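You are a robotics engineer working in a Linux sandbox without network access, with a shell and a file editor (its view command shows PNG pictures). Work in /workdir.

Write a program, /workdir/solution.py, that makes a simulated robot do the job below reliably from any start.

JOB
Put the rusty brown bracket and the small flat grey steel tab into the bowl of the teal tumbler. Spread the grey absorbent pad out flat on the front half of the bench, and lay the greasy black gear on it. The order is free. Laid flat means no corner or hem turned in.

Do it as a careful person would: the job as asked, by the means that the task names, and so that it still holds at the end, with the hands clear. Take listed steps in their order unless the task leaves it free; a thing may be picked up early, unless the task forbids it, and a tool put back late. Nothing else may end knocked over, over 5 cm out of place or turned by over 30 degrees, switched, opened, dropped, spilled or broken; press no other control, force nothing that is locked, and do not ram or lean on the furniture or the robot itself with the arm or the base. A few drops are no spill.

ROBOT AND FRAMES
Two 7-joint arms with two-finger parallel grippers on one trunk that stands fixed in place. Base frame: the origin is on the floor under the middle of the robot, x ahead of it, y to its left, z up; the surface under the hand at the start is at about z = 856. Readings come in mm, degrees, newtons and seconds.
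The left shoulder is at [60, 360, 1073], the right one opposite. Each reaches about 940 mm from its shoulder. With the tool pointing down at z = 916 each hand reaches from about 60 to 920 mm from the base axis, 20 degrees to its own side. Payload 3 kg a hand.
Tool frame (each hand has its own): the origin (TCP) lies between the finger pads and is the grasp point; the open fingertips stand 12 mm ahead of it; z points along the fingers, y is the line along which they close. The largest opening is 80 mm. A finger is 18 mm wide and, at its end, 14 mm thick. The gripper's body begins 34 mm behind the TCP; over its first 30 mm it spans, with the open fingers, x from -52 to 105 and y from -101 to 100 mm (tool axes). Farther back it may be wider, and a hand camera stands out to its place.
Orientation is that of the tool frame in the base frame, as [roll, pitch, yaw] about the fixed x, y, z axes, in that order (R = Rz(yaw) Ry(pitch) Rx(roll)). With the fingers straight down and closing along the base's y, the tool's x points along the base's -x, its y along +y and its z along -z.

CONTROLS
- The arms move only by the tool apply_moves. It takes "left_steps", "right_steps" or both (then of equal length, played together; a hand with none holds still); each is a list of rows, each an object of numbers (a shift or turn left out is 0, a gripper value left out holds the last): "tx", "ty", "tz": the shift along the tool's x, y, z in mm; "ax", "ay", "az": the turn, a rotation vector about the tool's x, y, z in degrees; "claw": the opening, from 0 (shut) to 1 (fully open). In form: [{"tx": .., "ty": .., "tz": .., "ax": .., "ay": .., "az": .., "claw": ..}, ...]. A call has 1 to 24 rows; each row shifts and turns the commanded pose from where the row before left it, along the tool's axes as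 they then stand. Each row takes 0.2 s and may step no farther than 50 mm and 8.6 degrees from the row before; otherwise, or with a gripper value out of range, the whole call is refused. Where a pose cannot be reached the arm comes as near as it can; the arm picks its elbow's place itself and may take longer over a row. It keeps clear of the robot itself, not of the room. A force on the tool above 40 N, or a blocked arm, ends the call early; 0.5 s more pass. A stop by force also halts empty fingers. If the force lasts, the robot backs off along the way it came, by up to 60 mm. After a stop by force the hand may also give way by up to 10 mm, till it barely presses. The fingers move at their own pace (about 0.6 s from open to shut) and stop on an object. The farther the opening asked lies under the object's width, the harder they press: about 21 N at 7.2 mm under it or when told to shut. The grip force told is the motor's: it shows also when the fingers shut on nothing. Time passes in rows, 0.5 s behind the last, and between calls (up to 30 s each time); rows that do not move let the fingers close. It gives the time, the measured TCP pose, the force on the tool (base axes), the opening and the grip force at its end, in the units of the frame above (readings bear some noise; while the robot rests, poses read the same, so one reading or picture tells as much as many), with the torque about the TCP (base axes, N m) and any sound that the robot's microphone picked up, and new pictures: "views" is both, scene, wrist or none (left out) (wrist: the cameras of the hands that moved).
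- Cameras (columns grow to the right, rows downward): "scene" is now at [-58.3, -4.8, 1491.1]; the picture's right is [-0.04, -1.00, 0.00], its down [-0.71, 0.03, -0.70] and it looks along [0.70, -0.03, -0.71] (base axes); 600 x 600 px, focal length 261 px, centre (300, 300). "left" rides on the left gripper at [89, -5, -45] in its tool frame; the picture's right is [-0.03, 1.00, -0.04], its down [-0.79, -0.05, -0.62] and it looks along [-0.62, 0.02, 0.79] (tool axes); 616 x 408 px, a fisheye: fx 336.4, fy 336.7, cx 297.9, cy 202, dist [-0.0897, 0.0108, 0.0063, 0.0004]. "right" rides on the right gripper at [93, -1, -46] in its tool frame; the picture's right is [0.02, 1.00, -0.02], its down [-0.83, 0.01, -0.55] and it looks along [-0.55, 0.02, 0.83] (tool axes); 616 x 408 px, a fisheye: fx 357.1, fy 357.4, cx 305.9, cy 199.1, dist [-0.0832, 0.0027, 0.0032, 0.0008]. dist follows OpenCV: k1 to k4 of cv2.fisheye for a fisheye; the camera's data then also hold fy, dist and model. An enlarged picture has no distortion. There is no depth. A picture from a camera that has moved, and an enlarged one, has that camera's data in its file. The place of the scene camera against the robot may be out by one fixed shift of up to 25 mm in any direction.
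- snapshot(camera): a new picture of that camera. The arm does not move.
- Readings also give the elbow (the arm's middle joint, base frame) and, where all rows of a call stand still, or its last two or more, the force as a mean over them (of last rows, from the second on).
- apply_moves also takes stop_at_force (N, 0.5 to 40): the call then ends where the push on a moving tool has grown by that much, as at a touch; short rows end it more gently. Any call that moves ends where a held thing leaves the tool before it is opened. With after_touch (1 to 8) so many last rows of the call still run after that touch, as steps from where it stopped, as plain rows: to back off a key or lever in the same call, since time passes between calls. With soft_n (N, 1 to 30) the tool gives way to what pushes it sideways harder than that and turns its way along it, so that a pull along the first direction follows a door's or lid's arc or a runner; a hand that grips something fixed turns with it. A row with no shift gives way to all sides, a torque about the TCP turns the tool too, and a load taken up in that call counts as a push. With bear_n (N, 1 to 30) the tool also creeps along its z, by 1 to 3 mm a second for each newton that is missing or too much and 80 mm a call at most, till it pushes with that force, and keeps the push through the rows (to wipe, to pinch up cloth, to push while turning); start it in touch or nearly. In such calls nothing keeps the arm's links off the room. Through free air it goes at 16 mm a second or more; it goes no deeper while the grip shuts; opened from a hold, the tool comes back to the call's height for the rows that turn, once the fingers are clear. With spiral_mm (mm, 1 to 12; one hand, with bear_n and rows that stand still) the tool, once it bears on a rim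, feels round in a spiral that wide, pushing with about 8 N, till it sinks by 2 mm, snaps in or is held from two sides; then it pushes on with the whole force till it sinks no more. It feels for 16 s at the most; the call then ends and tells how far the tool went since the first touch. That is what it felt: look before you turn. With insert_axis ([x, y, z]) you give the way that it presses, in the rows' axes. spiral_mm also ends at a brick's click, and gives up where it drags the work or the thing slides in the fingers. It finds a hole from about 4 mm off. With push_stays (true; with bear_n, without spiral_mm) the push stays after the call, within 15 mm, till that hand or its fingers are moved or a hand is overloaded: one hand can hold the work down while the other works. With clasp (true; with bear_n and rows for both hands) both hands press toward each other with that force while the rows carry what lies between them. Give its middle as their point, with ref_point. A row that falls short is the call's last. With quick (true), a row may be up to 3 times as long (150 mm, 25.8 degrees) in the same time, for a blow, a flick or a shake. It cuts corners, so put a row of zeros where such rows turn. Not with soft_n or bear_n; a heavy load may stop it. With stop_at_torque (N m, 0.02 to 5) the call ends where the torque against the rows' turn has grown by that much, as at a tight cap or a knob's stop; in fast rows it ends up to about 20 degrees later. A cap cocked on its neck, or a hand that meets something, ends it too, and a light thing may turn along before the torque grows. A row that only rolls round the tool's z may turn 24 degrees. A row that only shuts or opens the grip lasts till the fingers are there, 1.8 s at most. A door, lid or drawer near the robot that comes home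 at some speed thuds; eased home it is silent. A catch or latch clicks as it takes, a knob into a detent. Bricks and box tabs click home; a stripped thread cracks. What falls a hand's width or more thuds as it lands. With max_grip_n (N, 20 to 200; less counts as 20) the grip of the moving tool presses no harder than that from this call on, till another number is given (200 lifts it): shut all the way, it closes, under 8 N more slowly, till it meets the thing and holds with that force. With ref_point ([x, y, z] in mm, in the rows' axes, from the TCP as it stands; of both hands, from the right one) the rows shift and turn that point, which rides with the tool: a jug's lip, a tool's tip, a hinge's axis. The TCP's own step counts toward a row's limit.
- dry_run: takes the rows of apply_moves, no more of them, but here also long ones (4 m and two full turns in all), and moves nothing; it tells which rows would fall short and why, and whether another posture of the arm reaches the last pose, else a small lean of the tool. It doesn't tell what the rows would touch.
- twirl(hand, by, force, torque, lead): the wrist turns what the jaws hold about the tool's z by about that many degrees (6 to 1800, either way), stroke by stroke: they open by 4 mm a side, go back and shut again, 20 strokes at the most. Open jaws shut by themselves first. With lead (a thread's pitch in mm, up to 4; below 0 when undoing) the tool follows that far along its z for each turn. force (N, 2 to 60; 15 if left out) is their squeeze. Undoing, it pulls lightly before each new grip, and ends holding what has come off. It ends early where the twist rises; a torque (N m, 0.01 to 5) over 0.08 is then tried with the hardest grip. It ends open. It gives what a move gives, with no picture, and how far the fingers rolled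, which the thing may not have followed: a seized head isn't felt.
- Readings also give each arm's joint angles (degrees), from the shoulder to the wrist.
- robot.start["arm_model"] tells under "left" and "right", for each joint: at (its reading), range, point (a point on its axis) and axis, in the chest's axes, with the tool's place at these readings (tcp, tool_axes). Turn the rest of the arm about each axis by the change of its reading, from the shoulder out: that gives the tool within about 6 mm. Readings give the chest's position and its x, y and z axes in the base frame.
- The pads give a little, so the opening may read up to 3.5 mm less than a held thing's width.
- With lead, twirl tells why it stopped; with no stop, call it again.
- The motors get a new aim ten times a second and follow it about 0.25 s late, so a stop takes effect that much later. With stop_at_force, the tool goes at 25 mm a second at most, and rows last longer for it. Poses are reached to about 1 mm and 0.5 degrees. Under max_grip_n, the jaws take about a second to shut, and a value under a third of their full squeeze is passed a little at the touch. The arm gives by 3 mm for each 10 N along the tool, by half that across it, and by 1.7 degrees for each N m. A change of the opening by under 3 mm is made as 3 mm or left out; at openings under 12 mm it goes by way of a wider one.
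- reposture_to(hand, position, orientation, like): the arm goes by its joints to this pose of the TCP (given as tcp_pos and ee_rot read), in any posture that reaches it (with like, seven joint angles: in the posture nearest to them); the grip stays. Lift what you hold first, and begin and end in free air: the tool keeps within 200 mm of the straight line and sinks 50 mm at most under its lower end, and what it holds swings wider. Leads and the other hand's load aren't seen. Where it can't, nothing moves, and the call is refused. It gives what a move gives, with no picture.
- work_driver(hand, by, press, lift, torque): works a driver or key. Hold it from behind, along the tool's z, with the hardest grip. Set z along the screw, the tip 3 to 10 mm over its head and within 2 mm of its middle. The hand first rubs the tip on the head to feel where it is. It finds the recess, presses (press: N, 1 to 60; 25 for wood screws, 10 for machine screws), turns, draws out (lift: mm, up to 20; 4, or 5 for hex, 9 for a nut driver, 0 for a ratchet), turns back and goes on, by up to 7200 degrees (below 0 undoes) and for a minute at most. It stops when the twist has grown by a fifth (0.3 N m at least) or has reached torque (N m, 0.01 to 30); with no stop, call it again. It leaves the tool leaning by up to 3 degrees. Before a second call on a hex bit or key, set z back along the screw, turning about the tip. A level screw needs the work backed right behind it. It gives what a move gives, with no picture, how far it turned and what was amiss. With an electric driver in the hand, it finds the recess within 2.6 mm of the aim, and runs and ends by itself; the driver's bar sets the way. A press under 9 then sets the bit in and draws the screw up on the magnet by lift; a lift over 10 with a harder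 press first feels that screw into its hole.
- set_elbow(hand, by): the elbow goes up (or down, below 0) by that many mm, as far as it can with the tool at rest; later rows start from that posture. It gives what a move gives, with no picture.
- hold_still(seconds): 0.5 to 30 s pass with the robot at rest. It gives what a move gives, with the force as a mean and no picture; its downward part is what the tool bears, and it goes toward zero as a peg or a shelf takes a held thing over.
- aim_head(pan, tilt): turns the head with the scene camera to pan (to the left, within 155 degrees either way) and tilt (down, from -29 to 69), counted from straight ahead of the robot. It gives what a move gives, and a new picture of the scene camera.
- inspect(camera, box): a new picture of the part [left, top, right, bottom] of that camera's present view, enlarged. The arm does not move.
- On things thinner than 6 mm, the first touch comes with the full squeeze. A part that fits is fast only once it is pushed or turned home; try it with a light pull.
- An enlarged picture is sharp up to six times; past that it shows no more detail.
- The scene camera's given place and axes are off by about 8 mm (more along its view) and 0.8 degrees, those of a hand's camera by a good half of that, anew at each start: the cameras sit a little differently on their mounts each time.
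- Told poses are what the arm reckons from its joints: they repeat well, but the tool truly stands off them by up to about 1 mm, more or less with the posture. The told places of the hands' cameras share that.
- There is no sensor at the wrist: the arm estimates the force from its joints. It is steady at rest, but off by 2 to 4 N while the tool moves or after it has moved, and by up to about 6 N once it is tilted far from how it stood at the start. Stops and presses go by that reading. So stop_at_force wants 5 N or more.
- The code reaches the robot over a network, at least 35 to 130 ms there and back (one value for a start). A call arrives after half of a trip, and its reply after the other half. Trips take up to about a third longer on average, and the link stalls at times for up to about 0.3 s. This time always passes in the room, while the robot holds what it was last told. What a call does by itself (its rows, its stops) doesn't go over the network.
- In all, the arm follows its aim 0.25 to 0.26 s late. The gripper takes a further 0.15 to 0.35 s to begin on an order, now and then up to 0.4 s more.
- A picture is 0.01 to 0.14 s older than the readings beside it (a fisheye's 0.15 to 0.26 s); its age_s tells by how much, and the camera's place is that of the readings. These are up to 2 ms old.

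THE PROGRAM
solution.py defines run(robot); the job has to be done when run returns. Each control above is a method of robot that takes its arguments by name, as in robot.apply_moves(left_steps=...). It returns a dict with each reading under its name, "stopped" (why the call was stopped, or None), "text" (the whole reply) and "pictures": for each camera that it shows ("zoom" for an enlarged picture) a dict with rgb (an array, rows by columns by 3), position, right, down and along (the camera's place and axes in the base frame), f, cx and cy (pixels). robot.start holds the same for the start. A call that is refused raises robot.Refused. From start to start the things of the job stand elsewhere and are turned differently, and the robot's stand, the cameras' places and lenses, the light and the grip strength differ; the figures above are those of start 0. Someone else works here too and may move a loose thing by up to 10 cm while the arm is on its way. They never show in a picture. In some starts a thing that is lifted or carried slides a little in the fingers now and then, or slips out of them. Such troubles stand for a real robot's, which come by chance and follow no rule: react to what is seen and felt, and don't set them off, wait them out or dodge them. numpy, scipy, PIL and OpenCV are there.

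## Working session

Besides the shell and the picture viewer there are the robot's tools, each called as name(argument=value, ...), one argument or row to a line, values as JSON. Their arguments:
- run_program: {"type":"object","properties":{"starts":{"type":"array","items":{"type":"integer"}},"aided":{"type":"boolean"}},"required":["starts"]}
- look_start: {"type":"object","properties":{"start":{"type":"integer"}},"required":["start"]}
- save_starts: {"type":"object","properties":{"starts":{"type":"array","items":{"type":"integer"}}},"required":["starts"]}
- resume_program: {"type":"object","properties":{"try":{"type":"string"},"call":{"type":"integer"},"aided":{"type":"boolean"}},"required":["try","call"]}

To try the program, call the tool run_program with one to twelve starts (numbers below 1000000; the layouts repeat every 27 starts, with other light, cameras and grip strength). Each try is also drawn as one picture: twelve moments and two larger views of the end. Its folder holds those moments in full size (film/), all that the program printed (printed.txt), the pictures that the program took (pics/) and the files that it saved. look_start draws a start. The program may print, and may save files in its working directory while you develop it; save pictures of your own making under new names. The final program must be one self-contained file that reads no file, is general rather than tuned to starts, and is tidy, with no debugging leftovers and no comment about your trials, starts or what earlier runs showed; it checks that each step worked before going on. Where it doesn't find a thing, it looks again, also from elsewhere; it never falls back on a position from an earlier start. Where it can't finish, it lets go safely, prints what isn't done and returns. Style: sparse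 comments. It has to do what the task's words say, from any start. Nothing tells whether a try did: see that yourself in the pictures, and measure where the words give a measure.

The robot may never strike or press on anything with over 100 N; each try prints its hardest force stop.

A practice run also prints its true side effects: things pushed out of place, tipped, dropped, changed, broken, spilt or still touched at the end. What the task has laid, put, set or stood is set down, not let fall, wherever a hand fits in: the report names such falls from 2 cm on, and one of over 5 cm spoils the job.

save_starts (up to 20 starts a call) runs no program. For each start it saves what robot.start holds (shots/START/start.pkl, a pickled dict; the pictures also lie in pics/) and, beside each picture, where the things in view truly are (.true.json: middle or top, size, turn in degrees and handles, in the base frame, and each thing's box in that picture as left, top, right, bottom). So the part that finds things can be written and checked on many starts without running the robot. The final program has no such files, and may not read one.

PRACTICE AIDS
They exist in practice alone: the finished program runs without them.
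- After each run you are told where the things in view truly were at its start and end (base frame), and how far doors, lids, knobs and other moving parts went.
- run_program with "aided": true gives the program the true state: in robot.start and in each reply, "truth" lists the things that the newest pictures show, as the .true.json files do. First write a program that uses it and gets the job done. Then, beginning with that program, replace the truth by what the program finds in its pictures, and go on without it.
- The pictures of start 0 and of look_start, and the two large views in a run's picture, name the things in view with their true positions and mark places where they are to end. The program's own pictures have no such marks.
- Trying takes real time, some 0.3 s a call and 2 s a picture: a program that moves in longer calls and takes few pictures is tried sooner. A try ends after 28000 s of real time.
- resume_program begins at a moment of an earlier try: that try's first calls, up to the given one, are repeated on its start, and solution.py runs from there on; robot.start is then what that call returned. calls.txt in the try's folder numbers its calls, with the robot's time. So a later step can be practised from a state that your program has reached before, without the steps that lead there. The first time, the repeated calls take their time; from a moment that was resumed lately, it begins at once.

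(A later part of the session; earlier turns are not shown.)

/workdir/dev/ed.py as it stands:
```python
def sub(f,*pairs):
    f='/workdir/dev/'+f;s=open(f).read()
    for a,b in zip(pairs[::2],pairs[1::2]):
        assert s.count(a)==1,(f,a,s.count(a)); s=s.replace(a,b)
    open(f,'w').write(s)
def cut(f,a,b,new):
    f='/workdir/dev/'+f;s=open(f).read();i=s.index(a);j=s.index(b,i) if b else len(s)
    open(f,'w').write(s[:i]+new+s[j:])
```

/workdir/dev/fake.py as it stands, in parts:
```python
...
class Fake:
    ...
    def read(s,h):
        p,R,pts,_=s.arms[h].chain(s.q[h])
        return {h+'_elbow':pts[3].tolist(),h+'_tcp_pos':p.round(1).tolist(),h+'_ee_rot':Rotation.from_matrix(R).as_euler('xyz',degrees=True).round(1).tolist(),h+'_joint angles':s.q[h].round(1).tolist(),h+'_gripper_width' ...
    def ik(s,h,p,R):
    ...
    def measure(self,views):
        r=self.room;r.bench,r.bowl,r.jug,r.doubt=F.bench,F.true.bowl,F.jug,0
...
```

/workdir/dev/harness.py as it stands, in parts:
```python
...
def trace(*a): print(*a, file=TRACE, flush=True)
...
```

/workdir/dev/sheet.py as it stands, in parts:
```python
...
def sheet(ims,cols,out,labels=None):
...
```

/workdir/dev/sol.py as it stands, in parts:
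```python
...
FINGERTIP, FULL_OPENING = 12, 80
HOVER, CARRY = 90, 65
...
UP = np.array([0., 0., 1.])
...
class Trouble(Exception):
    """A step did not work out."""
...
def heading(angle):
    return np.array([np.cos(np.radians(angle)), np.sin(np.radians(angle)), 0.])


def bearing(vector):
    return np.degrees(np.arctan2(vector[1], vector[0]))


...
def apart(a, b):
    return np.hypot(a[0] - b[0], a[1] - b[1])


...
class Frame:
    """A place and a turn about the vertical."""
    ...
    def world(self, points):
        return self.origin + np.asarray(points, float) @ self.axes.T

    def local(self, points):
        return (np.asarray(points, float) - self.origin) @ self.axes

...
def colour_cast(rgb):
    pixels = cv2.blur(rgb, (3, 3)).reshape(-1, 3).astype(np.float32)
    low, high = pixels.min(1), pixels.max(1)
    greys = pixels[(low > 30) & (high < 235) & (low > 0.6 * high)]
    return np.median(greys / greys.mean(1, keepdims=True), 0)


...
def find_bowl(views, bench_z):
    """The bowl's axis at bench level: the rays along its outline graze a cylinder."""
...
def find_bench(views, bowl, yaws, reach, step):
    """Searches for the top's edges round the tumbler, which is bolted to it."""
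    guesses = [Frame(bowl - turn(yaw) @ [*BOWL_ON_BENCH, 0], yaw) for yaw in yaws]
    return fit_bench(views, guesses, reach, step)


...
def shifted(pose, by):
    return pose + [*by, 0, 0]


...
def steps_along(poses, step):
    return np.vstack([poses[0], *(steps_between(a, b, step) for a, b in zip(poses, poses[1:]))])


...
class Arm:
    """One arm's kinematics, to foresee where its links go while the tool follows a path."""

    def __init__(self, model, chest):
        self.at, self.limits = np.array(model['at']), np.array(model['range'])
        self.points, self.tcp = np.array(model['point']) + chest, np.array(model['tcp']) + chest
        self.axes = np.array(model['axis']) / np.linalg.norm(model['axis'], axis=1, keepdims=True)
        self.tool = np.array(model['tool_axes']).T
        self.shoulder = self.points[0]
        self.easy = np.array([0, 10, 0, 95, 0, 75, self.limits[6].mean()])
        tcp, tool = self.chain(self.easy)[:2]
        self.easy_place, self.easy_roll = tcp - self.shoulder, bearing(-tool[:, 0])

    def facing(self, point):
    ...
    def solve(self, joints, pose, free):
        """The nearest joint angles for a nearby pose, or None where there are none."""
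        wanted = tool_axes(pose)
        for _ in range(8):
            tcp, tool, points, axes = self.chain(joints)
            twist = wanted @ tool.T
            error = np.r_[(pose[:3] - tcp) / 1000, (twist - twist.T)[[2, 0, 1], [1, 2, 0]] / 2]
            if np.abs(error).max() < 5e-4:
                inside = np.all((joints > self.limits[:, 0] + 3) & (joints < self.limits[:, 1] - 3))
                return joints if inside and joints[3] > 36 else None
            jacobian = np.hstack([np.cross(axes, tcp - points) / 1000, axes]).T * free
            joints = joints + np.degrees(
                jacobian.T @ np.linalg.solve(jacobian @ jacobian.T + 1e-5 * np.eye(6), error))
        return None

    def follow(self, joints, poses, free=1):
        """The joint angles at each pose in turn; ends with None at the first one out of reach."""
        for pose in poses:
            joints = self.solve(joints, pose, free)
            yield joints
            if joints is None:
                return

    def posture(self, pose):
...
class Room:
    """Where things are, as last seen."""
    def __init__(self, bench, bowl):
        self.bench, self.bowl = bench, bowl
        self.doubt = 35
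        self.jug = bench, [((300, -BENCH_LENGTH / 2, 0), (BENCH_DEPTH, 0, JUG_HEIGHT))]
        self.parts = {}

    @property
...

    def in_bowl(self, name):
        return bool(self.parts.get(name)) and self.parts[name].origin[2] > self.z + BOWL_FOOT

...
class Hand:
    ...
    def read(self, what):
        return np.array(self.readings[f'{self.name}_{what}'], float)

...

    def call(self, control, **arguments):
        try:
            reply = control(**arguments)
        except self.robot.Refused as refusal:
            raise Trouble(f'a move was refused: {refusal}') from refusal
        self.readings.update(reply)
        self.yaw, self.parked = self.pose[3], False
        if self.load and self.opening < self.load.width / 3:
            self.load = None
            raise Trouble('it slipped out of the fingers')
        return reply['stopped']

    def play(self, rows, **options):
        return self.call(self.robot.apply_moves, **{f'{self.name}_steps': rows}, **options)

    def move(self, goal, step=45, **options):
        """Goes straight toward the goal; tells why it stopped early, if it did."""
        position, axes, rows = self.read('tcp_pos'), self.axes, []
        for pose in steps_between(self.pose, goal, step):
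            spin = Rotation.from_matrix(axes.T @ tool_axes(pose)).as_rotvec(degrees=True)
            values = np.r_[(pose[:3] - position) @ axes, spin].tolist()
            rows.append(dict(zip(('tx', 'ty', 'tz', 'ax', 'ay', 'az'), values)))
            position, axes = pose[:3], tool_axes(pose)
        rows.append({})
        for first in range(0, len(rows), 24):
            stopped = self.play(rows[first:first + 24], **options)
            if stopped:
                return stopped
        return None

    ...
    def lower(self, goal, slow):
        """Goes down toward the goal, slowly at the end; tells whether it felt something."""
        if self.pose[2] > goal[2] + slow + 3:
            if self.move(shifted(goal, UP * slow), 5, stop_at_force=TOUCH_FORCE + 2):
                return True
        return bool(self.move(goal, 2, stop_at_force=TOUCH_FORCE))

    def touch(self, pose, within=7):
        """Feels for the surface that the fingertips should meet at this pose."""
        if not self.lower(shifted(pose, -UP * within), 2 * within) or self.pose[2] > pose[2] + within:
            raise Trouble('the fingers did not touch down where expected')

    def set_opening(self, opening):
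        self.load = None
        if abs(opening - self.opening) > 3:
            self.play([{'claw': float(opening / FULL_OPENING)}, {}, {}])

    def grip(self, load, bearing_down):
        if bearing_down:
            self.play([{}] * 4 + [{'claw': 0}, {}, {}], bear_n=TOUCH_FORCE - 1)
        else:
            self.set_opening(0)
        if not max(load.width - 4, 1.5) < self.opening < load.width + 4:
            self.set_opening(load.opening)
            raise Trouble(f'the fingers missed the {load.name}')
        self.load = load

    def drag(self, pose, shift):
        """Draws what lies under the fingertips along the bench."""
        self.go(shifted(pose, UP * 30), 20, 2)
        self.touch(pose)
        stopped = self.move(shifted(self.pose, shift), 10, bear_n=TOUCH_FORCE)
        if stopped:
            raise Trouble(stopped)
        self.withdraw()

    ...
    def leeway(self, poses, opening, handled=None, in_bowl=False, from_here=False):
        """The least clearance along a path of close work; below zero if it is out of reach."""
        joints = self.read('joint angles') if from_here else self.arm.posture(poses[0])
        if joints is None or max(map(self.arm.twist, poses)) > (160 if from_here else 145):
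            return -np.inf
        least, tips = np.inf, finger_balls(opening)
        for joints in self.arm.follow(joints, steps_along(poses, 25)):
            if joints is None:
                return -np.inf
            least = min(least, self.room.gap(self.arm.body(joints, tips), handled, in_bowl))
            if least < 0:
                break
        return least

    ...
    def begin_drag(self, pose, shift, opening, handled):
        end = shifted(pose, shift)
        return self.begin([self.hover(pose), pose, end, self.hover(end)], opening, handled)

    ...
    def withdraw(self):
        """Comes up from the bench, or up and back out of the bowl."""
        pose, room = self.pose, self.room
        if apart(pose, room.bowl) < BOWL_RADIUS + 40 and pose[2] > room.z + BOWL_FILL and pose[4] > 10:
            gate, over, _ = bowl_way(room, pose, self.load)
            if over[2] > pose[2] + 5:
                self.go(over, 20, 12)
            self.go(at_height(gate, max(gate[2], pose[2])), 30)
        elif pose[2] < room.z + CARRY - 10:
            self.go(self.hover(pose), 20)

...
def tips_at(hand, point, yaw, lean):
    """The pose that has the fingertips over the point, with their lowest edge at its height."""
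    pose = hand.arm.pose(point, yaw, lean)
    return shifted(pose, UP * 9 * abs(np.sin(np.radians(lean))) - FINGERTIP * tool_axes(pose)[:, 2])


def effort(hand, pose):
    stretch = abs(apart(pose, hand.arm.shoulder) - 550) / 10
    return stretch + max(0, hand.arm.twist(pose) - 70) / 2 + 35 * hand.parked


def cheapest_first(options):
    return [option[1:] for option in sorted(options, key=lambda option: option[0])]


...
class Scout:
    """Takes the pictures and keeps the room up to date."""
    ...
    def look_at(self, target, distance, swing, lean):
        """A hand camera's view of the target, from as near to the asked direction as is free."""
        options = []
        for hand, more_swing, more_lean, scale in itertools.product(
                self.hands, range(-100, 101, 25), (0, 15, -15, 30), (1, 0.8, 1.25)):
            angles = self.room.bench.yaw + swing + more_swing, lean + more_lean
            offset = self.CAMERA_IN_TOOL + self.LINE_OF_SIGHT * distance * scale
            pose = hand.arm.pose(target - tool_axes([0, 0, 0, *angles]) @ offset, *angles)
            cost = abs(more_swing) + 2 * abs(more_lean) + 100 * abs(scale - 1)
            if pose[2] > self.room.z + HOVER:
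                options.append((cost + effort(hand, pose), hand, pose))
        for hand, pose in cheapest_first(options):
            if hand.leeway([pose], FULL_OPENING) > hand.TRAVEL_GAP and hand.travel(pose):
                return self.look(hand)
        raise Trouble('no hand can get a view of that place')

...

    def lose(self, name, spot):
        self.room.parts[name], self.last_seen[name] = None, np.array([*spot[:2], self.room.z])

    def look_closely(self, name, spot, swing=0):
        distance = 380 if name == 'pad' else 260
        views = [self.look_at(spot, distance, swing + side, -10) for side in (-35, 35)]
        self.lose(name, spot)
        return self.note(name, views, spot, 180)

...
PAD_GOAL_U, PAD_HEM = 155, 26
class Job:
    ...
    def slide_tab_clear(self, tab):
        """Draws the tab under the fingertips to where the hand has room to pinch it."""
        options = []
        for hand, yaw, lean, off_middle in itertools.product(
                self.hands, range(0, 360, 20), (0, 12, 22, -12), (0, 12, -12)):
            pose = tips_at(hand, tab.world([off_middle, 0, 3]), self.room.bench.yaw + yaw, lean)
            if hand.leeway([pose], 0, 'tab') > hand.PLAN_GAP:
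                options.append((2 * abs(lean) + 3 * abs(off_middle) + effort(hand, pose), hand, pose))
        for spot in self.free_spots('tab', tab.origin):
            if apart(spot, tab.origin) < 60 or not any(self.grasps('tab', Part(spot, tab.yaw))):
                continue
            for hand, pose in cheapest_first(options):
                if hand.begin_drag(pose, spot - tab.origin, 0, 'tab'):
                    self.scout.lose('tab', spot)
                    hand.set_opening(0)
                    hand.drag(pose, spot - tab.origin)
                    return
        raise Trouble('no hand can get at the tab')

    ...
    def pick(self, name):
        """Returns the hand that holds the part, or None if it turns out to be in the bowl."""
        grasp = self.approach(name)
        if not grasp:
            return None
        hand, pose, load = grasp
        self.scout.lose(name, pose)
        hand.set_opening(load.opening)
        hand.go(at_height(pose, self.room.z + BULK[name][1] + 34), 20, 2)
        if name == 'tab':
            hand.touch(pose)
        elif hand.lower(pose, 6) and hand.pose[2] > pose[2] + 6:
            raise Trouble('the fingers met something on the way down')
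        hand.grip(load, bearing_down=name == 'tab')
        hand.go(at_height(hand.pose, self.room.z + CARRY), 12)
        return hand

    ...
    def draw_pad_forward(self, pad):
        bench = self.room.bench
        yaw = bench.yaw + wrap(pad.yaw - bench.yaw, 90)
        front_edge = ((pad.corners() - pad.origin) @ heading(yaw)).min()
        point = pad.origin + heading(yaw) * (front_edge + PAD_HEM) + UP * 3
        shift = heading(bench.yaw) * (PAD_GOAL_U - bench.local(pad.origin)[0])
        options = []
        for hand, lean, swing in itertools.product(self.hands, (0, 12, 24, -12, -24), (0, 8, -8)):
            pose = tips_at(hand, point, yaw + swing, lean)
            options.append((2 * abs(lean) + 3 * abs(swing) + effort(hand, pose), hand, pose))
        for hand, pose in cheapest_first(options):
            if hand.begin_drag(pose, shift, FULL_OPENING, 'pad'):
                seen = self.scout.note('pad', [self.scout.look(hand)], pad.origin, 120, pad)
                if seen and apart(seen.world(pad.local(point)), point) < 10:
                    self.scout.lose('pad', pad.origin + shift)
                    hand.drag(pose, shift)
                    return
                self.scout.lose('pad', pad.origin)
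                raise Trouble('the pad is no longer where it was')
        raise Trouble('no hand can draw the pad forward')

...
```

resume_program(
  try="008_start3",
  call=84,
)

```text
start 3: the program ran to its end; ended at 394 s after 192 calls; force stops 0; side effects: the hand isn't clear of tab; gear a lies mostly off the cloth; picture: runs/009_start3/film.png
truly, at the start (base frame, mm): rusty bracket middle [516.0, 372.0, 881.0], turned -53.0 degrees; tumbler bowl top [907.0, 187.0, 1056.0], turned -85.0 degrees; burred tab middle [716.0, 250.0, 863.0], turned -179.0 degrees; absorbent pad middle [899.0, -83.0, 863.0], its own corners [[1009.0, -172.0, 862.0], [1010.0, 3.0, 862.0], [794.0, 5.0, 862.0], [793.0, -172.0, 862.0]], 100% lying open; cleaning bench top [626.0, -139.0, 861.0], turned -85.0 degrees; greasy gear middle [547.0, -220.0, 875.0], turned -134.0 degrees
truly, at the end (base frame, mm): rusty bracket middle [662.0, 322.0, 886.0], turned -126.0 degrees; tumbler bowl top [907.0, 187.0, 1056.0], turned -85.0 degrees; burred tab middle [675.0, 174.0, 863.0], turned -180.0 degrees; absorbent pad middle [899.0, -83.0, 863.0], its own corners [[1009.0, -172.0, 862.0], [1010.0, 3.0, 862.0], [794.0, 5.0, 862.0], [793.0, -172.0, 862.0]], 100% lying open; cleaning bench top [626.0, -139.0, 861.0], turned -85.0 degrees; greasy gear middle [547.0, -220.0, 875.0], turned -134.0 degrees; tumbler stop button middle [766.0, 210.0, 911.0], slid to -0.0 (shut 0.0, open 5.0); tumbler start button middle [761.0, 265.0, 911.0], slid to -0.0 (shut 0.0, open 5.0); tumbler bowl middle [907.0, 187.0, 1040.0], slid to 0.0 (shut -6.0, open 6.0)
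truly, parts that move: tumbler stop button slides from 0 (shut) to 5 (open) mm: -0 at the start, -0 to -0 on the way, -0 at the end; tumbler start button slides from 0 (shut) to 5 (open) mm: -0 at the start, -0 to -0 on the way, -0 at the end; tumbler bowl slides from -6 (shut) to 6 (open) mm: 0 at the start, 0 to 0 on the way, 0 at the end
0 12.4 28.8 36.6 [-0.7, 1.2, 5.7] 12.7  | 28.8 37.5
1 12.4 28.8 37.6 [0.5, 0.5, -2.3] 12.5  | 30.0 0.1
2 12.5 29.1 17.7 [-0.1, 1.0, -1.1] 12.5  | 29.1 18.1
3 12.5 28.8 35.3 [-0.5, 0.9, -1.6] 12.5  | 28.8 35.6
0 12.7 28.8 37.4 [2.0, 1.6, 4.4] 12.7  | 28.8 36.9
1 12.7 28.8 37.6 [0.5, 2.2, -2.8] 12.7  | 28.8 36.9
2 12.6 29.1 17.4 [0.3, -0.1, -0.9] 12.5  | 29.1 18.0
3 12.3 28.8 36.3 [-1.6, 0.0, -0.9] 12.4  | 28.8 36.6
0 12.6 28.8 36.9 [-0.7, -0.3, 6.2] 12.6  | 28.8 36.3
1 12.5 28.8 36.9 [0.8, 0.1, -1.5] 12.5  | 28.8 37.4
2 12.4 29.1 17.8 [0.2, -0.5, -1.4] 12.4  | 29.1 18.4
3 12.5 28.8 34.5 [-1.1, -0.7, -1.9] 12.5  | 28.8 34.7
0 12.4 28.8 36.9 [2.0, 0.4, 3.9] 12.4  | 28.8 37.0
1 12.6 28.8 36.8 [-0.2, 1.1, -1.8] 12.6  | 28.8 36.4
2 12.6 29.1 16.9 [-2.3, 1.1, -1.5] 12.7  | 29.1 18.2
3 12.5 28.8 35.8 [0.9, -0.3, -1.2] 12.5  | 28.8 35.5
0 12.5 28.8 36.6 [-0.3, -0.5, 5.3] 12.5  | 30.0 0.1
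1 12.3 28.8 36.7 [-1.0, -0.4, -0.6] 12.3  | 30.0 0.1
2 12.4 29.1 17.2 [0.5, 1.3, -0.7] 12.4  | 29.1 17.9
3 12.4 28.8 36.4 [-1.3, -0.2, -3.3] 12.4  | 28.8 36.7
0 12.5 28.8 37.2 [0.4, 0.9, 4.8] 12.5  | 28.8 36.8
1 12.6 28.8 37.5 [-0.1, -1.1, -1.6] 12.5  | 28.8 37.2
2 12.3 29.1 18.0 [1.3, 0.7, -1.0] 12.3  | 29.1 17.7
3 12.6 28.8 36.3 [-0.8, 1.5, -1.8] 12.6  | 28.8 36.2
0 12.3 28.8 36.9 [0.6, -0.8, 4.6] 12.5  | 28.8 36.8
1 12.4 28.8 37.1 [0.1, -0.5, -1.1] 12.4  | 28.8 36.5
2 12.6 29.1 17.4 [-0.2, -1.2, 1.0] 12.6  | 29.1 17.6
3 12.4 28.8 35.7 [-1.6, 0.2, -2.3] 12.5  | 30.0 0.0
0 12.3 28.8 36.8 [0.7, 0.0, 3.4] 12.4  | 28.8 37.5
1 12.5 28.8 37.0 [-0.5, 0.1, -0.8] 12.5  | 28.8 36.8
2 12.6 29.1 17.8 [-0.7, -0.9, -0.9] 12.6  | 29.1 17.6
3 12.5 28.8 36.6 [0.3, -0.5, -0.9] 12.5  | 18.9 0.1
```

```bash
cd /workdir/dev; python - <<'E'
from ed import *
sub('src/50_arm.py',"                inside = np.all((joints > self.limits[:, 0] + 3) & (joints < self.limits[:, 1] - 3))\n                return joints if inside and joints[3] > 36 else None\n",
"                return joints\n",
'''    def follow(self, joints, poses, free=1):
        """The joint angles at each pose in turn; ends with None at the first one out of reach."""
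        for pose in poses:
            joints = self.solve(joints, pose, free)
            yield joints
            if joints is None:
                return
''','''    def follow(self, joints, poses, reserve=2, free=1):
        """The joint angles at each pose in turn; ends with None at the first one out of reach."""
        low, high = self.limits.T
        for pose in poses:
            joints = self.solve(joints, pose, free)
            if (joints is None or joints[3] < self.STRAIGHT_ELBOW + 2 * reserve
                    or np.minimum(joints - low, high - joints).min() < reserve):
                yield None
                return
            yield joints
''','''follows a path."""

''','''follows a path."""

    STRAIGHT_ELBOW = 27

''',"        self.parts = {}\n","        self.parts, self.last_seen = {}, {}\n",
"    def in_bowl(self","""    def lose(self, name, spot):
        self.parts[name], self.last_seen[name] = None, np.array([*spot[:2], self.z])

    def in_bowl(self""")
cut('src/60_motion.py',"    def call(","    def move(",'''    def call(self, control, **arguments):
        try:
            self.readings.update(control(**arguments))
        except self.robot.Refused as refusal:
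            raise Trouble(f'a move was refused: {refusal}') from refusal
        self.yaw, self.parked = self.pose[3], False
        stopped = self.readings['stopped']
        if self.load and not self.holds(self.load):
            self.grip(self.load, 'slipped out of')
        return stopped

    def play(self, rows, **options):
        return self.call(self.robot.apply_moves, **{f'{self.name}_steps': rows}, **options)

''')
cut('src/60_motion.py',"    def touch(","    def drag(",'''    def touch(self, pose, within=7):
        """Feels for the surface that the fingertips or their load should meet at this pose."""
        if not self.lower(shifted(pose, -UP * 16), 16 + within) or self.pose[2] > pose[2] + within:
            raise Trouble('the hand did not touch down where expected')

    def set_opening(self, opening):
        self.load = None
        if abs(opening - self.opening) > 3:
            self.play([{'claw': float(opening / FULL_OPENING)}, {}, {}])

    def holds(self, load):
        return max(load.width - 4, 1.5) < self.opening < load.width + 5 and self.read('gripper_force') > 6

    def grip(self, load, failure='was missed by'):
        self.load = None
        for _ in range(2):
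            self.play([{'claw': 0}, {}, {}])
            if self.holds(load):
                self.load = load
                return
        self.room.lose(load.name, self.pose)
        if self.opening > 1.5 and self.pose[2] > self.room.z + load.stance[0] + 10:
            self.load = load._replace(width=self.opening)
            raise Trouble(f'the {load.name} has turned in the fingers')
        self.set_opening(load.opening)
        raise Trouble(f'the {load.name} {failure} the fingers')

''')
sub('src/60_motion.py',"self.arm.follow(joints, steps_along(poses, 25)):","self.arm.follow(joints, steps_along(poses, 25), 2 if from_here else 5):",
"elif pose[2] < room.z + CARRY - 10:","elif pose[2] < room.z + (CARRY if self.load else HOVER) - 12:")
cut('src/65_scout.py',"    def lose(","    def look_closely","")
sub('src/65_scout.py',"self.lose(name, spot)","self.room.lose(name, spot)")
s=open('src/70_job.py').read().replace('self.scout.lose','self.room.lose').replace("hand.grip(load, bearing_down=name == 'tab')","hand.grip(load)");open('src/70_job.py','w').write(s)
cut('src/70_job.py',"        point = pad.origin + heading(yaw)","        for hand, pose in cheapest_first(options):\n            if hand.begin_drag(pose, shift","""        shift = heading(bench.yaw) * (PAD_GOAL_U - bench.local(pad.origin)[0])
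        options = []
        for hand, lean, swing, aside in itertools.product(
                self.hands, (0, 12, 22, -12), (0, 12, -12, 25, -25), (0, 20, -20)):
            depth = front_edge + PAD_HEM + 0.7 * abs(swing)
            pose = tips_at(hand, Frame(pad.origin, yaw).world([depth, aside, 3]), yaw + swing, lean)
            options.append((abs(lean) + 3 * abs(swing) + abs(aside) + effort(hand, pose), hand, pose))
""")
sub('src/70_job.py',"apart(seen.world(pad.local(point)), point) < 10","apart(seen.world(pad.local(pose[:3])), pose) < 10")
sub('fake.py',"h+'_elbow'","h+'_gripper_force':30,h+'_elbow'")
E
./build.sh; timeout 400 python fake.py 2>&1 | sed 's/[lr]\[[-0-9 ]*\] //g' | cut -c1-200 | paste - - | awk '$1==7||$1==8||$1==23||$5!="done."'
cat > data.py <<'E'
import lib,pickle,glob,os
from sol import *
np.set_printoptions(precision=1,suppress=True,linewidth=200)
NAMES = {'tab': 'burred tab', 'bracket': 'rusty bracket', 'gear': 'greasy gear', 'pad': 'absorbent pad'}
RUNS=sorted(os.path.basename(os.path.dirname(f)) for f in glob.glob('/workdir/runs/*/trace.txt') if os.path.exists(os.path.dirname(f)+'/log.pkl'))
class Run:
    def __init__(s,name):
        s.name=name;s.log=L=pickle.load(open(f'/workdir/runs/{name}/log.pkl','rb'));s.notes=L['notes']
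        T={k:t for v in L['views'][::-1] for k,t in v['truth'].items()};s.T=T
        if 'cleaning bench' in T and 'tumbler bowl' in T:
            o=np.array(T['cleaning bench']['top']);w=np.array(T['tumbler bowl']['top']);yaw=bearing(w-o)-bearing([310,300])
            s.bench=Frame(o-heading(yaw)*160,yaw);s.bowl=np.r_[w[:2],o[2]]
        s.scout=sc=Scout.__new__(Scout);sc.mount_errors={};sc.casts={L['views'][i]['camera']:colour_cast(s.pic(i)['rgb']) for i in range(3)}
    def pic(s,i):
        p=dict(s.log['views'][i]['picture']);p['rgb']=cv2.imdecode(np.frombuffer(p['rgb'],np.uint8),1);return p
    def view(s,i):
        d=s.log['views'][i];s.scout.readings=d['readings'];v=s.scout.view(d['camera'],{'pictures':{d['camera']:s.pic(i)}});v.truth=d['truth'];v.id=i;return v
    def coarse(s):
        V=[s.view(i) for i in range(3)];bowl=find_bowl(V,860);s.scout.room=Room(find_bench(V,bowl,np.arange(-70,71,2),48,4),bowl);return s.scout.room
    def measured(s,fresh=False):
        f=f'/workdir/runs/{s.name}/measured.pkl'
        if fresh or not os.path.exists(f):
            s.coarse();s.scout.mount_errors={};s.scout.measure([s.view(i) for i in range(3,9)]);pickle.dump((s.scout.room,s.scout.mount_errors),open(f,'wb'))
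        s.scout.room,s.scout.mount_errors=pickle.load(open(f,'rb'));return s.scout.room
def show(x): return np.clip((np.clip(x,0,255)/255)**.7*255,0,255).astype(np.uint8)
E
python - <<'E'
from data import *
ims=[]
for n in RUNS:
    r=Run(n)
    for i in range(3,9):
        v=r.view(i);im=show(v.rgb);im[~v.clear]//=2;ims.append(cv2.resize(im,None,fx=.55,fy=.55,interpolation=cv2.INTER_AREA))
lib.sheet(ims,6,'a.png')
E
```

```text
7 The job is done.	    cpu 2 sim 154 calls 68 pics 19 q3 20 gap 7 l:bracket50/22 > 16[-77. -13.] l:tab29/0 > 21[-27.  62.] r:gear32/22 > 22
8 The job is done.	    cpu 2 sim 145 calls 65 pics 19 q3 32 gap 10 r:bracket4/0 > 41[-42.  23.] r:tab29/0 > 46[-34. -48.] r:gear32/0 > 0
23 The job is done.	    cpu 2 sim 185 calls 79 pics 23 q3 67 gap 8 ^ ^ r:bracket4/0 > 16[-48.  25.] slide ^ ^ ^ r:tab29/0 > 16[-39. -45.] r:gear32/0 > 0
```

View /workdir/dev/a.png

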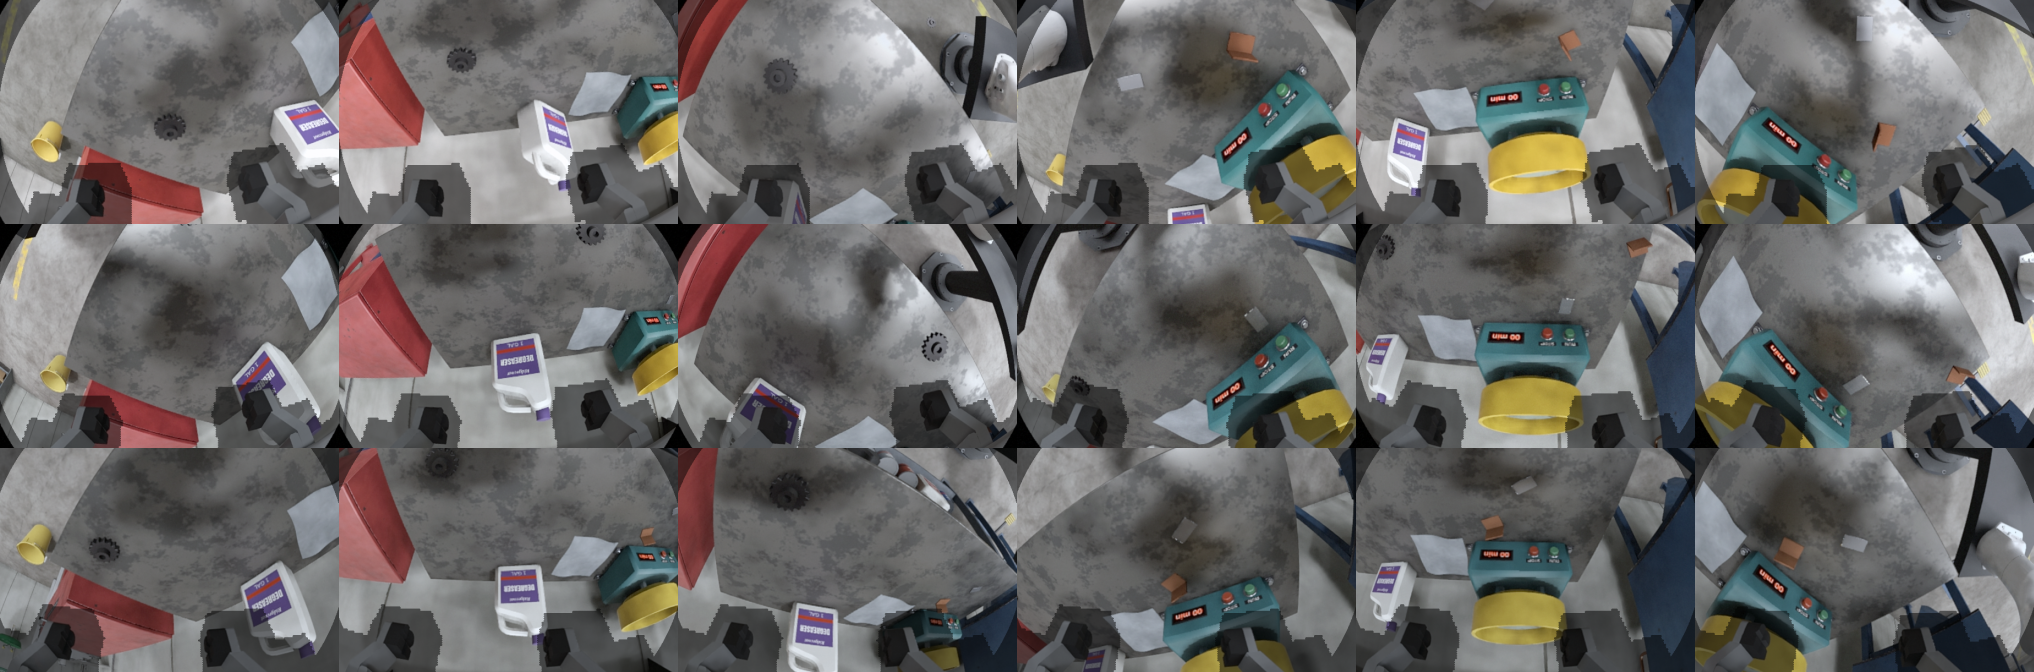

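```bash
cd /workdir/dev && ls -la . src && wc -l src/* && cat src/10_head.py src/20_view.py src/30_room.py src/40_parts.py
```

```text
.:
total 1908
drwxr-xr-x 3 agent agent    4096 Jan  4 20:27 .
drwxr-xr-x 7 agent agent    4096 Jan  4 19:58 ..
-rw-r--r-- 1 agent agent 1793572 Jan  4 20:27 a.png
-rwxr-xr-x 1 agent agent      58 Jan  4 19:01 build.sh
-rw-r--r-- 1 agent agent    1903 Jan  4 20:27 data.py
-rwxr-xr-x 1 agent agent     356 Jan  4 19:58 deploy.sh
-rw-r--r-- 1 agent agent     338 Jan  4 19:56 ed.py
-rw-r--r-- 1 agent agent    6239 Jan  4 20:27 fake.py
-rw-r--r-- 1 agent agent    3680 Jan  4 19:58 harness.py
-rw-r--r-- 1 agent agent    2042 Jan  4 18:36 lib.py
-rw-r--r-- 1 agent agent     409 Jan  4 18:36 mk.py
-rw-r--r-- 1 agent agent     733 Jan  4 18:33 sheet.py
-rw-r--r-- 1 agent agent   50366 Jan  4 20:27 sol.py
drwxr-xr-x 2 agent agent    4096 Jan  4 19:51 src
-rw-r--r-- 1 agent agent     554 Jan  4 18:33 summ.py
-rw-r--r-- 1 agent agent     510 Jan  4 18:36 t1.py
-rw-r--r-- 1 agent agent    1111 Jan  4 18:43 t2.py
-rw-r--r-- 1 agent agent    1361 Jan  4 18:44 t3.py
-rw-r--r-- 1 agent agent     882 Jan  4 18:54 t4.py
-rw-r--r-- 1 agent agent    1463 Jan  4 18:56 t5.py
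-rw-r--r-- 1 agent agent     905 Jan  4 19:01 t6.py
-rw-r--r-- 1 agent agent    1492 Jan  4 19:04 t7.py
-rw-r--r-- 1 agent agent     764 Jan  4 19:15 t8.py
-rw-r--r-- 1 agent agent     988 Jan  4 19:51 t9.py
-rwxr-xr-x 1 agent agent     295 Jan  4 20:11 tr.sh
-rw-r--r-- 1 agent agent    1091 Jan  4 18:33 truth.py
-rw-r--r-- 1 agent agent    2040 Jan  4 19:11 xbase.py

src:
total 72
drwxr-xr-x 2 agent agent  4096 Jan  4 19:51 .
drwxr-xr-x 3 agent agent  4096 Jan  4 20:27 ..
-rw-r--r-- 1 agent agent  2955 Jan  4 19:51 10_head.py
-rw-r--r-- 1 agent agent  5191 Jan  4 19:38 20_view.py
-rw-r--r-- 1 agent agent  3436 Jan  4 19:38 30_room.py
-rw-r--r-- 1 agent agent   480 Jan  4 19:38 40_parts.py
-rw-r--r-- 1 agent agent  7753 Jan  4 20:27 50_arm.py
-rw-r--r-- 1 agent agent 10853 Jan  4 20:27 60_motion.py
-rw-r--r-- 1 agent agent  6852 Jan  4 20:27 65_scout.py
-rw-r--r-- 1 agent agent 12846 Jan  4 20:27 70_job.py
   92 src/10_head.py
  109 src/20_view.py
   73 src/30_room.py
   13 src/40_parts.py
  178 src/50_arm.py
  241 src/60_motion.py
  143 src/65_scout.py
  263 src/70_job.py
 1112 total
"""Bracket and tab into the tumbler's bowl; pad flat on the bench's front half, gear on the pad.

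Lengths are in mm and angles in degrees. The bench frame has its origin in the middle of the
top's front edge: u runs toward the wall, v to the left. A tool pose is [x, y, z, yaw, lean]:
fingers down, leaning toward the direction yaw, with the hand camera on the opposite side.
"""
import itertools
from collections import namedtuple

import cv2
import numpy as np
from scipy.optimize import least_squares, minimize
from scipy.spatial.transform import Rotation

HANDS = ('left', 'right')
BENCH_DEPTH, BENCH_LENGTH, BENCH_ROUGH_Z = 600, 1100, 860
BOWL_ON_BENCH = (470, 300)
BOWL_RADIUS, BOWL_WALL = 135, 10
BOWL_FOOT, BOWL_FILL, BOWL_RIM = 165, 195, 250
JUG_HEIGHT = 275
FINGERTIP, FULL_OPENING = 12, 80
HOVER, CARRY = 90, 65
TOUCH_FORCE = 6
UP = np.array([0., 0., 1.])

# Fixed furniture, as boxes (lowest corner, highest corner) in the bench frame.
FURNITURE = {
    'tumbler': ((348, 165, 0), (595, 435, 125)),
    'buttons': ((330, 318, 30), (350, 412, 70)),
    'shelf': ((440, -800, 530), (700, 650, 850)),
    'wall': ((620, -3000, -900), (900, 3000, 2000)),
    'cabinet': ((-50, 770, -200), (700, 1800, 590)),
    'washer': ((20, -1500, -900), (700, -620, 80)),
}
BENCH_TOP = ((0, -BENCH_LENGTH / 2, -60), (BENCH_DEPTH, BENCH_LENGTH / 2, 0))

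# Radius and height of an upright cylinder that holds each loose part.
BULK = {'bracket': (32, 42), 'tab': (28, 4), 'gear': (37, 28)}


class Trouble(Exception):
    """A step did not work out."""


def wrap(angle, period=360):
    return (angle + period / 2) % period - period / 2


def heading(angle):
    return np.array([np.cos(np.radians(angle)), np.sin(np.radians(angle)), 0.])


def bearing(vector):
    return np.degrees(np.arctan2(vector[1], vector[0]))


def turn(angle):
    c, s = np.cos(np.radians(angle)), np.sin(np.radians(angle))
    return np.array([[c, -s, 0], [s, c, 0], [0, 0, 1]])


def apart(a, b):
    return np.hypot(a[0] - b[0], a[1] - b[1])


def box_corners(low, high):
    return np.array(list(itertools.product(*zip(low, high))), float)


class Frame:
    """A place and a turn about the vertical."""

    def __init__(self, origin, yaw=0.):
        self.origin, self.yaw, self.axes = np.array(origin, float), float(yaw), turn(yaw)

    def world(self, points):
        return self.origin + np.asarray(points, float) @ self.axes.T

    def local(self, points):
        return (np.asarray(points, float) - self.origin) @ self.axes

    def grid(self, u_range, v_range, step, height=0.):
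        u, v = np.meshgrid(np.arange(*u_range, step), np.arange(*v_range, step), indexing='ij')
        return self.world(np.stack([u, v, np.full(u.shape, height)], -1))


def on_bench(bench, points, inset=0.):
    local = bench.local(points)
    return ((np.abs(local[..., 0] - BENCH_DEPTH / 2) < BENCH_DEPTH / 2 - inset)
            & (np.abs(local[..., 1]) < BENCH_LENGTH / 2 - inset))


# ---------------------------------------------------------------- pictures

def colour_cast(rgb):
    pixels = cv2.blur(rgb, (3, 3)).reshape(-1, 3).astype(np.float32)
    low, high = pixels.min(1), pixels.max(1)
    greys = pixels[(low > 30) & (high < 235) & (low > 0.6 * high)]
    return np.median(greys / greys.mean(1, keepdims=True), 0)


class View:
    """A white-balanced picture with its camera."""

    def __init__(self, picture, cast, camera=None):
        self.camera = camera
        self.rgb = picture['rgb'].astype(np.float32) / cast
        self.centre = np.array([picture['cx'], picture['cy']]) - 0.5
        self.focal = np.array([picture['f'], picture.get('fy', picture['f'])])
        self.dist = picture['dist'] if picture.get('model') == 'fisheye' else None
        axes = Rotation.from_matrix(np.column_stack([picture[k] for k in ('right', 'down', 'along')]))
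        self.told = np.array(picture['position'], float), axes.as_matrix()
        self.position, self.axes = self.told
        self.clear = np.ones(self.rgb.shape[:2], bool)
        if self.dist is not None:
            rows, columns = np.indices(self.clear.shape)
            self.clear = np.hypot(columns - self.centre[0], rows - self.centre[1]) < 325
        red, green, blue = cv2.split(cv2.GaussianBlur(self.rgb, (0, 0), 0.8))
        self.grey = (red + green + blue) / 3
        self.redness = (red - green) / (red + green + 8)
        self.yellowness = (green - blue) / (green + blue + 8)

    def correct(self, error):
        """Applies a mounting error: a shift and a turn in the camera's own axes."""
        position, axes = self.told
        self.position = position + axes @ error[:3]
        self.axes = axes @ Rotation.from_rotvec(error[3:], degrees=True).as_matrix()

    def _bend(self, angle):
        return np.polyval([*self.dist[::-1], 1], np.minimum(angle, 1.4) ** 2)

    def project(self, points):
        local = (np.asarray(points, float) - self.position) @ self.axes
        if self.dist is None:
            scale = 1 / np.maximum(local[..., 2], 1e-3)
        else:
            radius = np.hypot(local[..., 0], local[..., 1]) + 1e-9
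            angle = np.arctan2(radius, local[..., 2])
            scale = angle * self._bend(angle) / radius
        return self.centre + self.focal * local[..., :2] * scale[..., None]

    def rays(self, pixels):
        flat = (np.asarray(pixels, float) - self.centre) / self.focal
        radius = np.linalg.norm(flat, axis=-1, keepdims=True) + 1e-9
        angle = np.arctan(radius)
        if self.dist is not None:
            for _ in range(8):
                angle = radius / self._bend(angle)
        return np.concatenate([flat / radius * np.sin(angle), np.cos(angle)], -1) @ self.axes.T

    def on_level(self, pixels, z):
        rays = self.rays(pixels)
        return self.position + rays * (z - self.position[2]) / np.minimum(rays[..., 2:], -1e-3)

    def sample(self, image, grid, clear=None):
        """The image at a grid of points, and where that grid is in clear view."""
        pixels = self.project(grid).astype(np.float32)
        values = cv2.remap(image.astype(np.float32), pixels, None, cv2.INTER_LINEAR,
                           borderMode=cv2.BORDER_REPLICATE)
        clear = self.clear if clear is None else clear
        return values, cv2.remap(clear.astype(np.uint8), pixels, None, cv2.INTER_NEAREST) > 0

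    def hits(self, origin, axes, boxes):
        """The pixels that look at any of these boxes, given in a frame of their own."""
        height, width = self.clear.shape
        rays = self.rays(np.stack(np.meshgrid(np.arange(1.5, width, 4), np.arange(1.5, height, 4)), -1))
        rays, eye = rays @ axes + 1e-9, (self.position - origin) @ axes
        hit = np.zeros(rays.shape[:2], bool)
        for box in boxes:
            spans = (np.array(box) - eye)[:, None, None] / rays
            hit |= np.maximum(spans.min(0).max(2), 0) < spans.max(0).min(2)
        return cv2.resize(hit.astype(np.uint8), (width, height)) > 0

    def hide_gripper(self, tcp, axes, opening):
        half = opening / 2
        finger = np.array([((-14, half - 10, -12), (14, half + 24, 19)),
                           ((-15, half - 4, -40), (15, half + 44, -4))])
        palm = (-25, -110, -45), (25, 110, -27)
        self.clear &= ~self.hits(tcp, axes, [*finger, *finger * [1, -1, 1], palm])

    def yellow(self):
        return (self.yellowness > 0.27) & (self.redness > 0) & (self.redness < 0.45 * self.yellowness)

    def teal(self):
        return (self.redness < -0.14) & (np.abs(self.yellowness + 0.01) < 0.08)

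    def rusty(self):
        return ((self.redness > 0.14) & (self.yellowness > 0)
                & (self.yellowness < 1.5 * self.redness) & self.clear)

    def purple(self):
        return (self.yellowness < -0.14) & (self.redness > 0.02) & (self.grey > 25)


def blobs(mask, least):
    """The pixels (column, row) of each connected patch, the largest first."""
    _, labels, stats, _ = cv2.connectedComponentsWithStats(mask.astype(np.uint8))
    areas = stats[1:, cv2.CC_STAT_AREA]
    return [np.argwhere(labels == i + 1)[:, ::-1] for i in np.argsort(-areas) if areas[i] >= least]


# ---------------------------------------------------------------- the workplace

def bowl_pixels(view, bench_z):
    """The yellow patch that sits on a teal body, or None."""
    teal = view.teal()
    best, best_share = None, 0.15
    for pixels in blobs(view.yellow(), 400):
        middle = view.on_level((pixels.min(0) + pixels.max(0)) / 2, bench_z + BOWL_FILL)
        under = Frame(middle).grid((-150, 150), (-150, 150), 10, 50 - BOWL_FILL)
        values, seen = view.sample(teal, under)
        if (values * seen).mean() > best_share:
            best, best_share = pixels, (values * seen).mean()
    return best


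def find_bowl(views, bench_z):
    """The bowl's axis at bench level: the rays along its outline graze a cylinder."""
    heights = np.linspace(BOWL_FOOT, BOWL_RIM, 10) + bench_z
    crossings, guesses = [], []
    for view in views:
        pixels = bowl_pixels(view, bench_z)
        if pixels is None:
            continue
        hull = cv2.convexHull(pixels.astype(np.int32))[:, 0]
        free = cv2.erode(view.clear.astype(np.uint8), np.ones((7, 7), np.uint8), borderValue=0)
        hull = hull[free[hull[:, 1], hull[:, 0]] > 0]
        crossings.append(np.stack([view.on_level(hull, z)[:, :2] for z in heights], 1))
        guesses.append(view.on_level((pixels.min(0) + pixels.max(0)) / 2, heights.mean())[:2])
    if sum(map(len, crossings)) < 12:
        return None
    crossings = np.concatenate(crossings)

    def misses(centre):
        return np.linalg.norm(crossings - centre, axis=2).min(1) - BOWL_RADIUS

    centre = least_squares(misses, np.median(guesses, 0), loss='soft_l1', f_scale=3).x
    return np.array([*centre, bench_z]) if np.median(np.abs(misses(centre))) < 30 else None


def edge_score(views, bench, reach, step):
    """How well the top's outline fits, for each shift of the bench along u and along v."""
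    shifts = np.arange(-reach, reach + step, step)
    across = np.arange(-reach - step, reach + 2 * step, step)
    scores = np.zeros((2, len(shifts)))
    edges = [(0, u, np.arange(-BENCH_LENGTH / 2, BENCH_LENGTH / 2, 4)) for u in (0, BENCH_DEPTH)]
    edges += [(1, v, np.arange(0, BENCH_DEPTH, 4)) for v in (-BENCH_LENGTH / 2, BENCH_LENGTH / 2)]
    for view, (axis, place, along) in itertools.product(views, edges):
        points = np.zeros((len(across), len(along), 3))
        points[..., axis], points[..., 1 - axis] = place + across[:, None], along
        values, seen = view.sample(view.rgb, bench.world(points))
        values = np.log(values + 10)
        change = np.clip(values[2:] - values[:-2], -0.25, 0.25) * (seen[2:] & seen[:-2])[..., None]
        pieces = np.median(change.reshape(len(shifts), -1, 25, 3), 2)
        scores[axis] += np.linalg.norm(pieces, axis=2).sum(1)
    return shifts, cv2.GaussianBlur(scores, (5, 1), 0.8)


def fit_bench(views, guesses, reach, step):
    best, best_score = None, -1
    for guess in guesses:
        shifts, scores = edge_score(views, guess, reach, step)
        if scores.max(1).sum() > best_score:
            best_score = scores.max(1).sum()
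            best = Frame(guess.world([*shifts[scores.argmax(1)], 0]), guess.yaw)
    return best


def find_bench(views, bowl, yaws, reach, step):
    """Searches for the top's edges round the tumbler, which is bolted to it."""
    guesses = [Frame(bowl - turn(yaw) @ [*BOWL_ON_BENCH, 0], yaw) for yaw in yaws]
    return fit_bench(views, guesses, reach, step)


# ---------------------------------------------------------------- finding the things

class Part(Frame):
    """A thing as seen: the middle of its footprint, its turn, its size and the face it lies on."""

    def __init__(self, origin, yaw, size=(0, 0), face='flat'):
        super().__init__(origin, yaw)
        self.size, self.face = np.array(size, float), face

    def corners(self):
        return self.world(box_corners((*-self.size / 2, 0), (*self.size / 2, 0))[::2])
```

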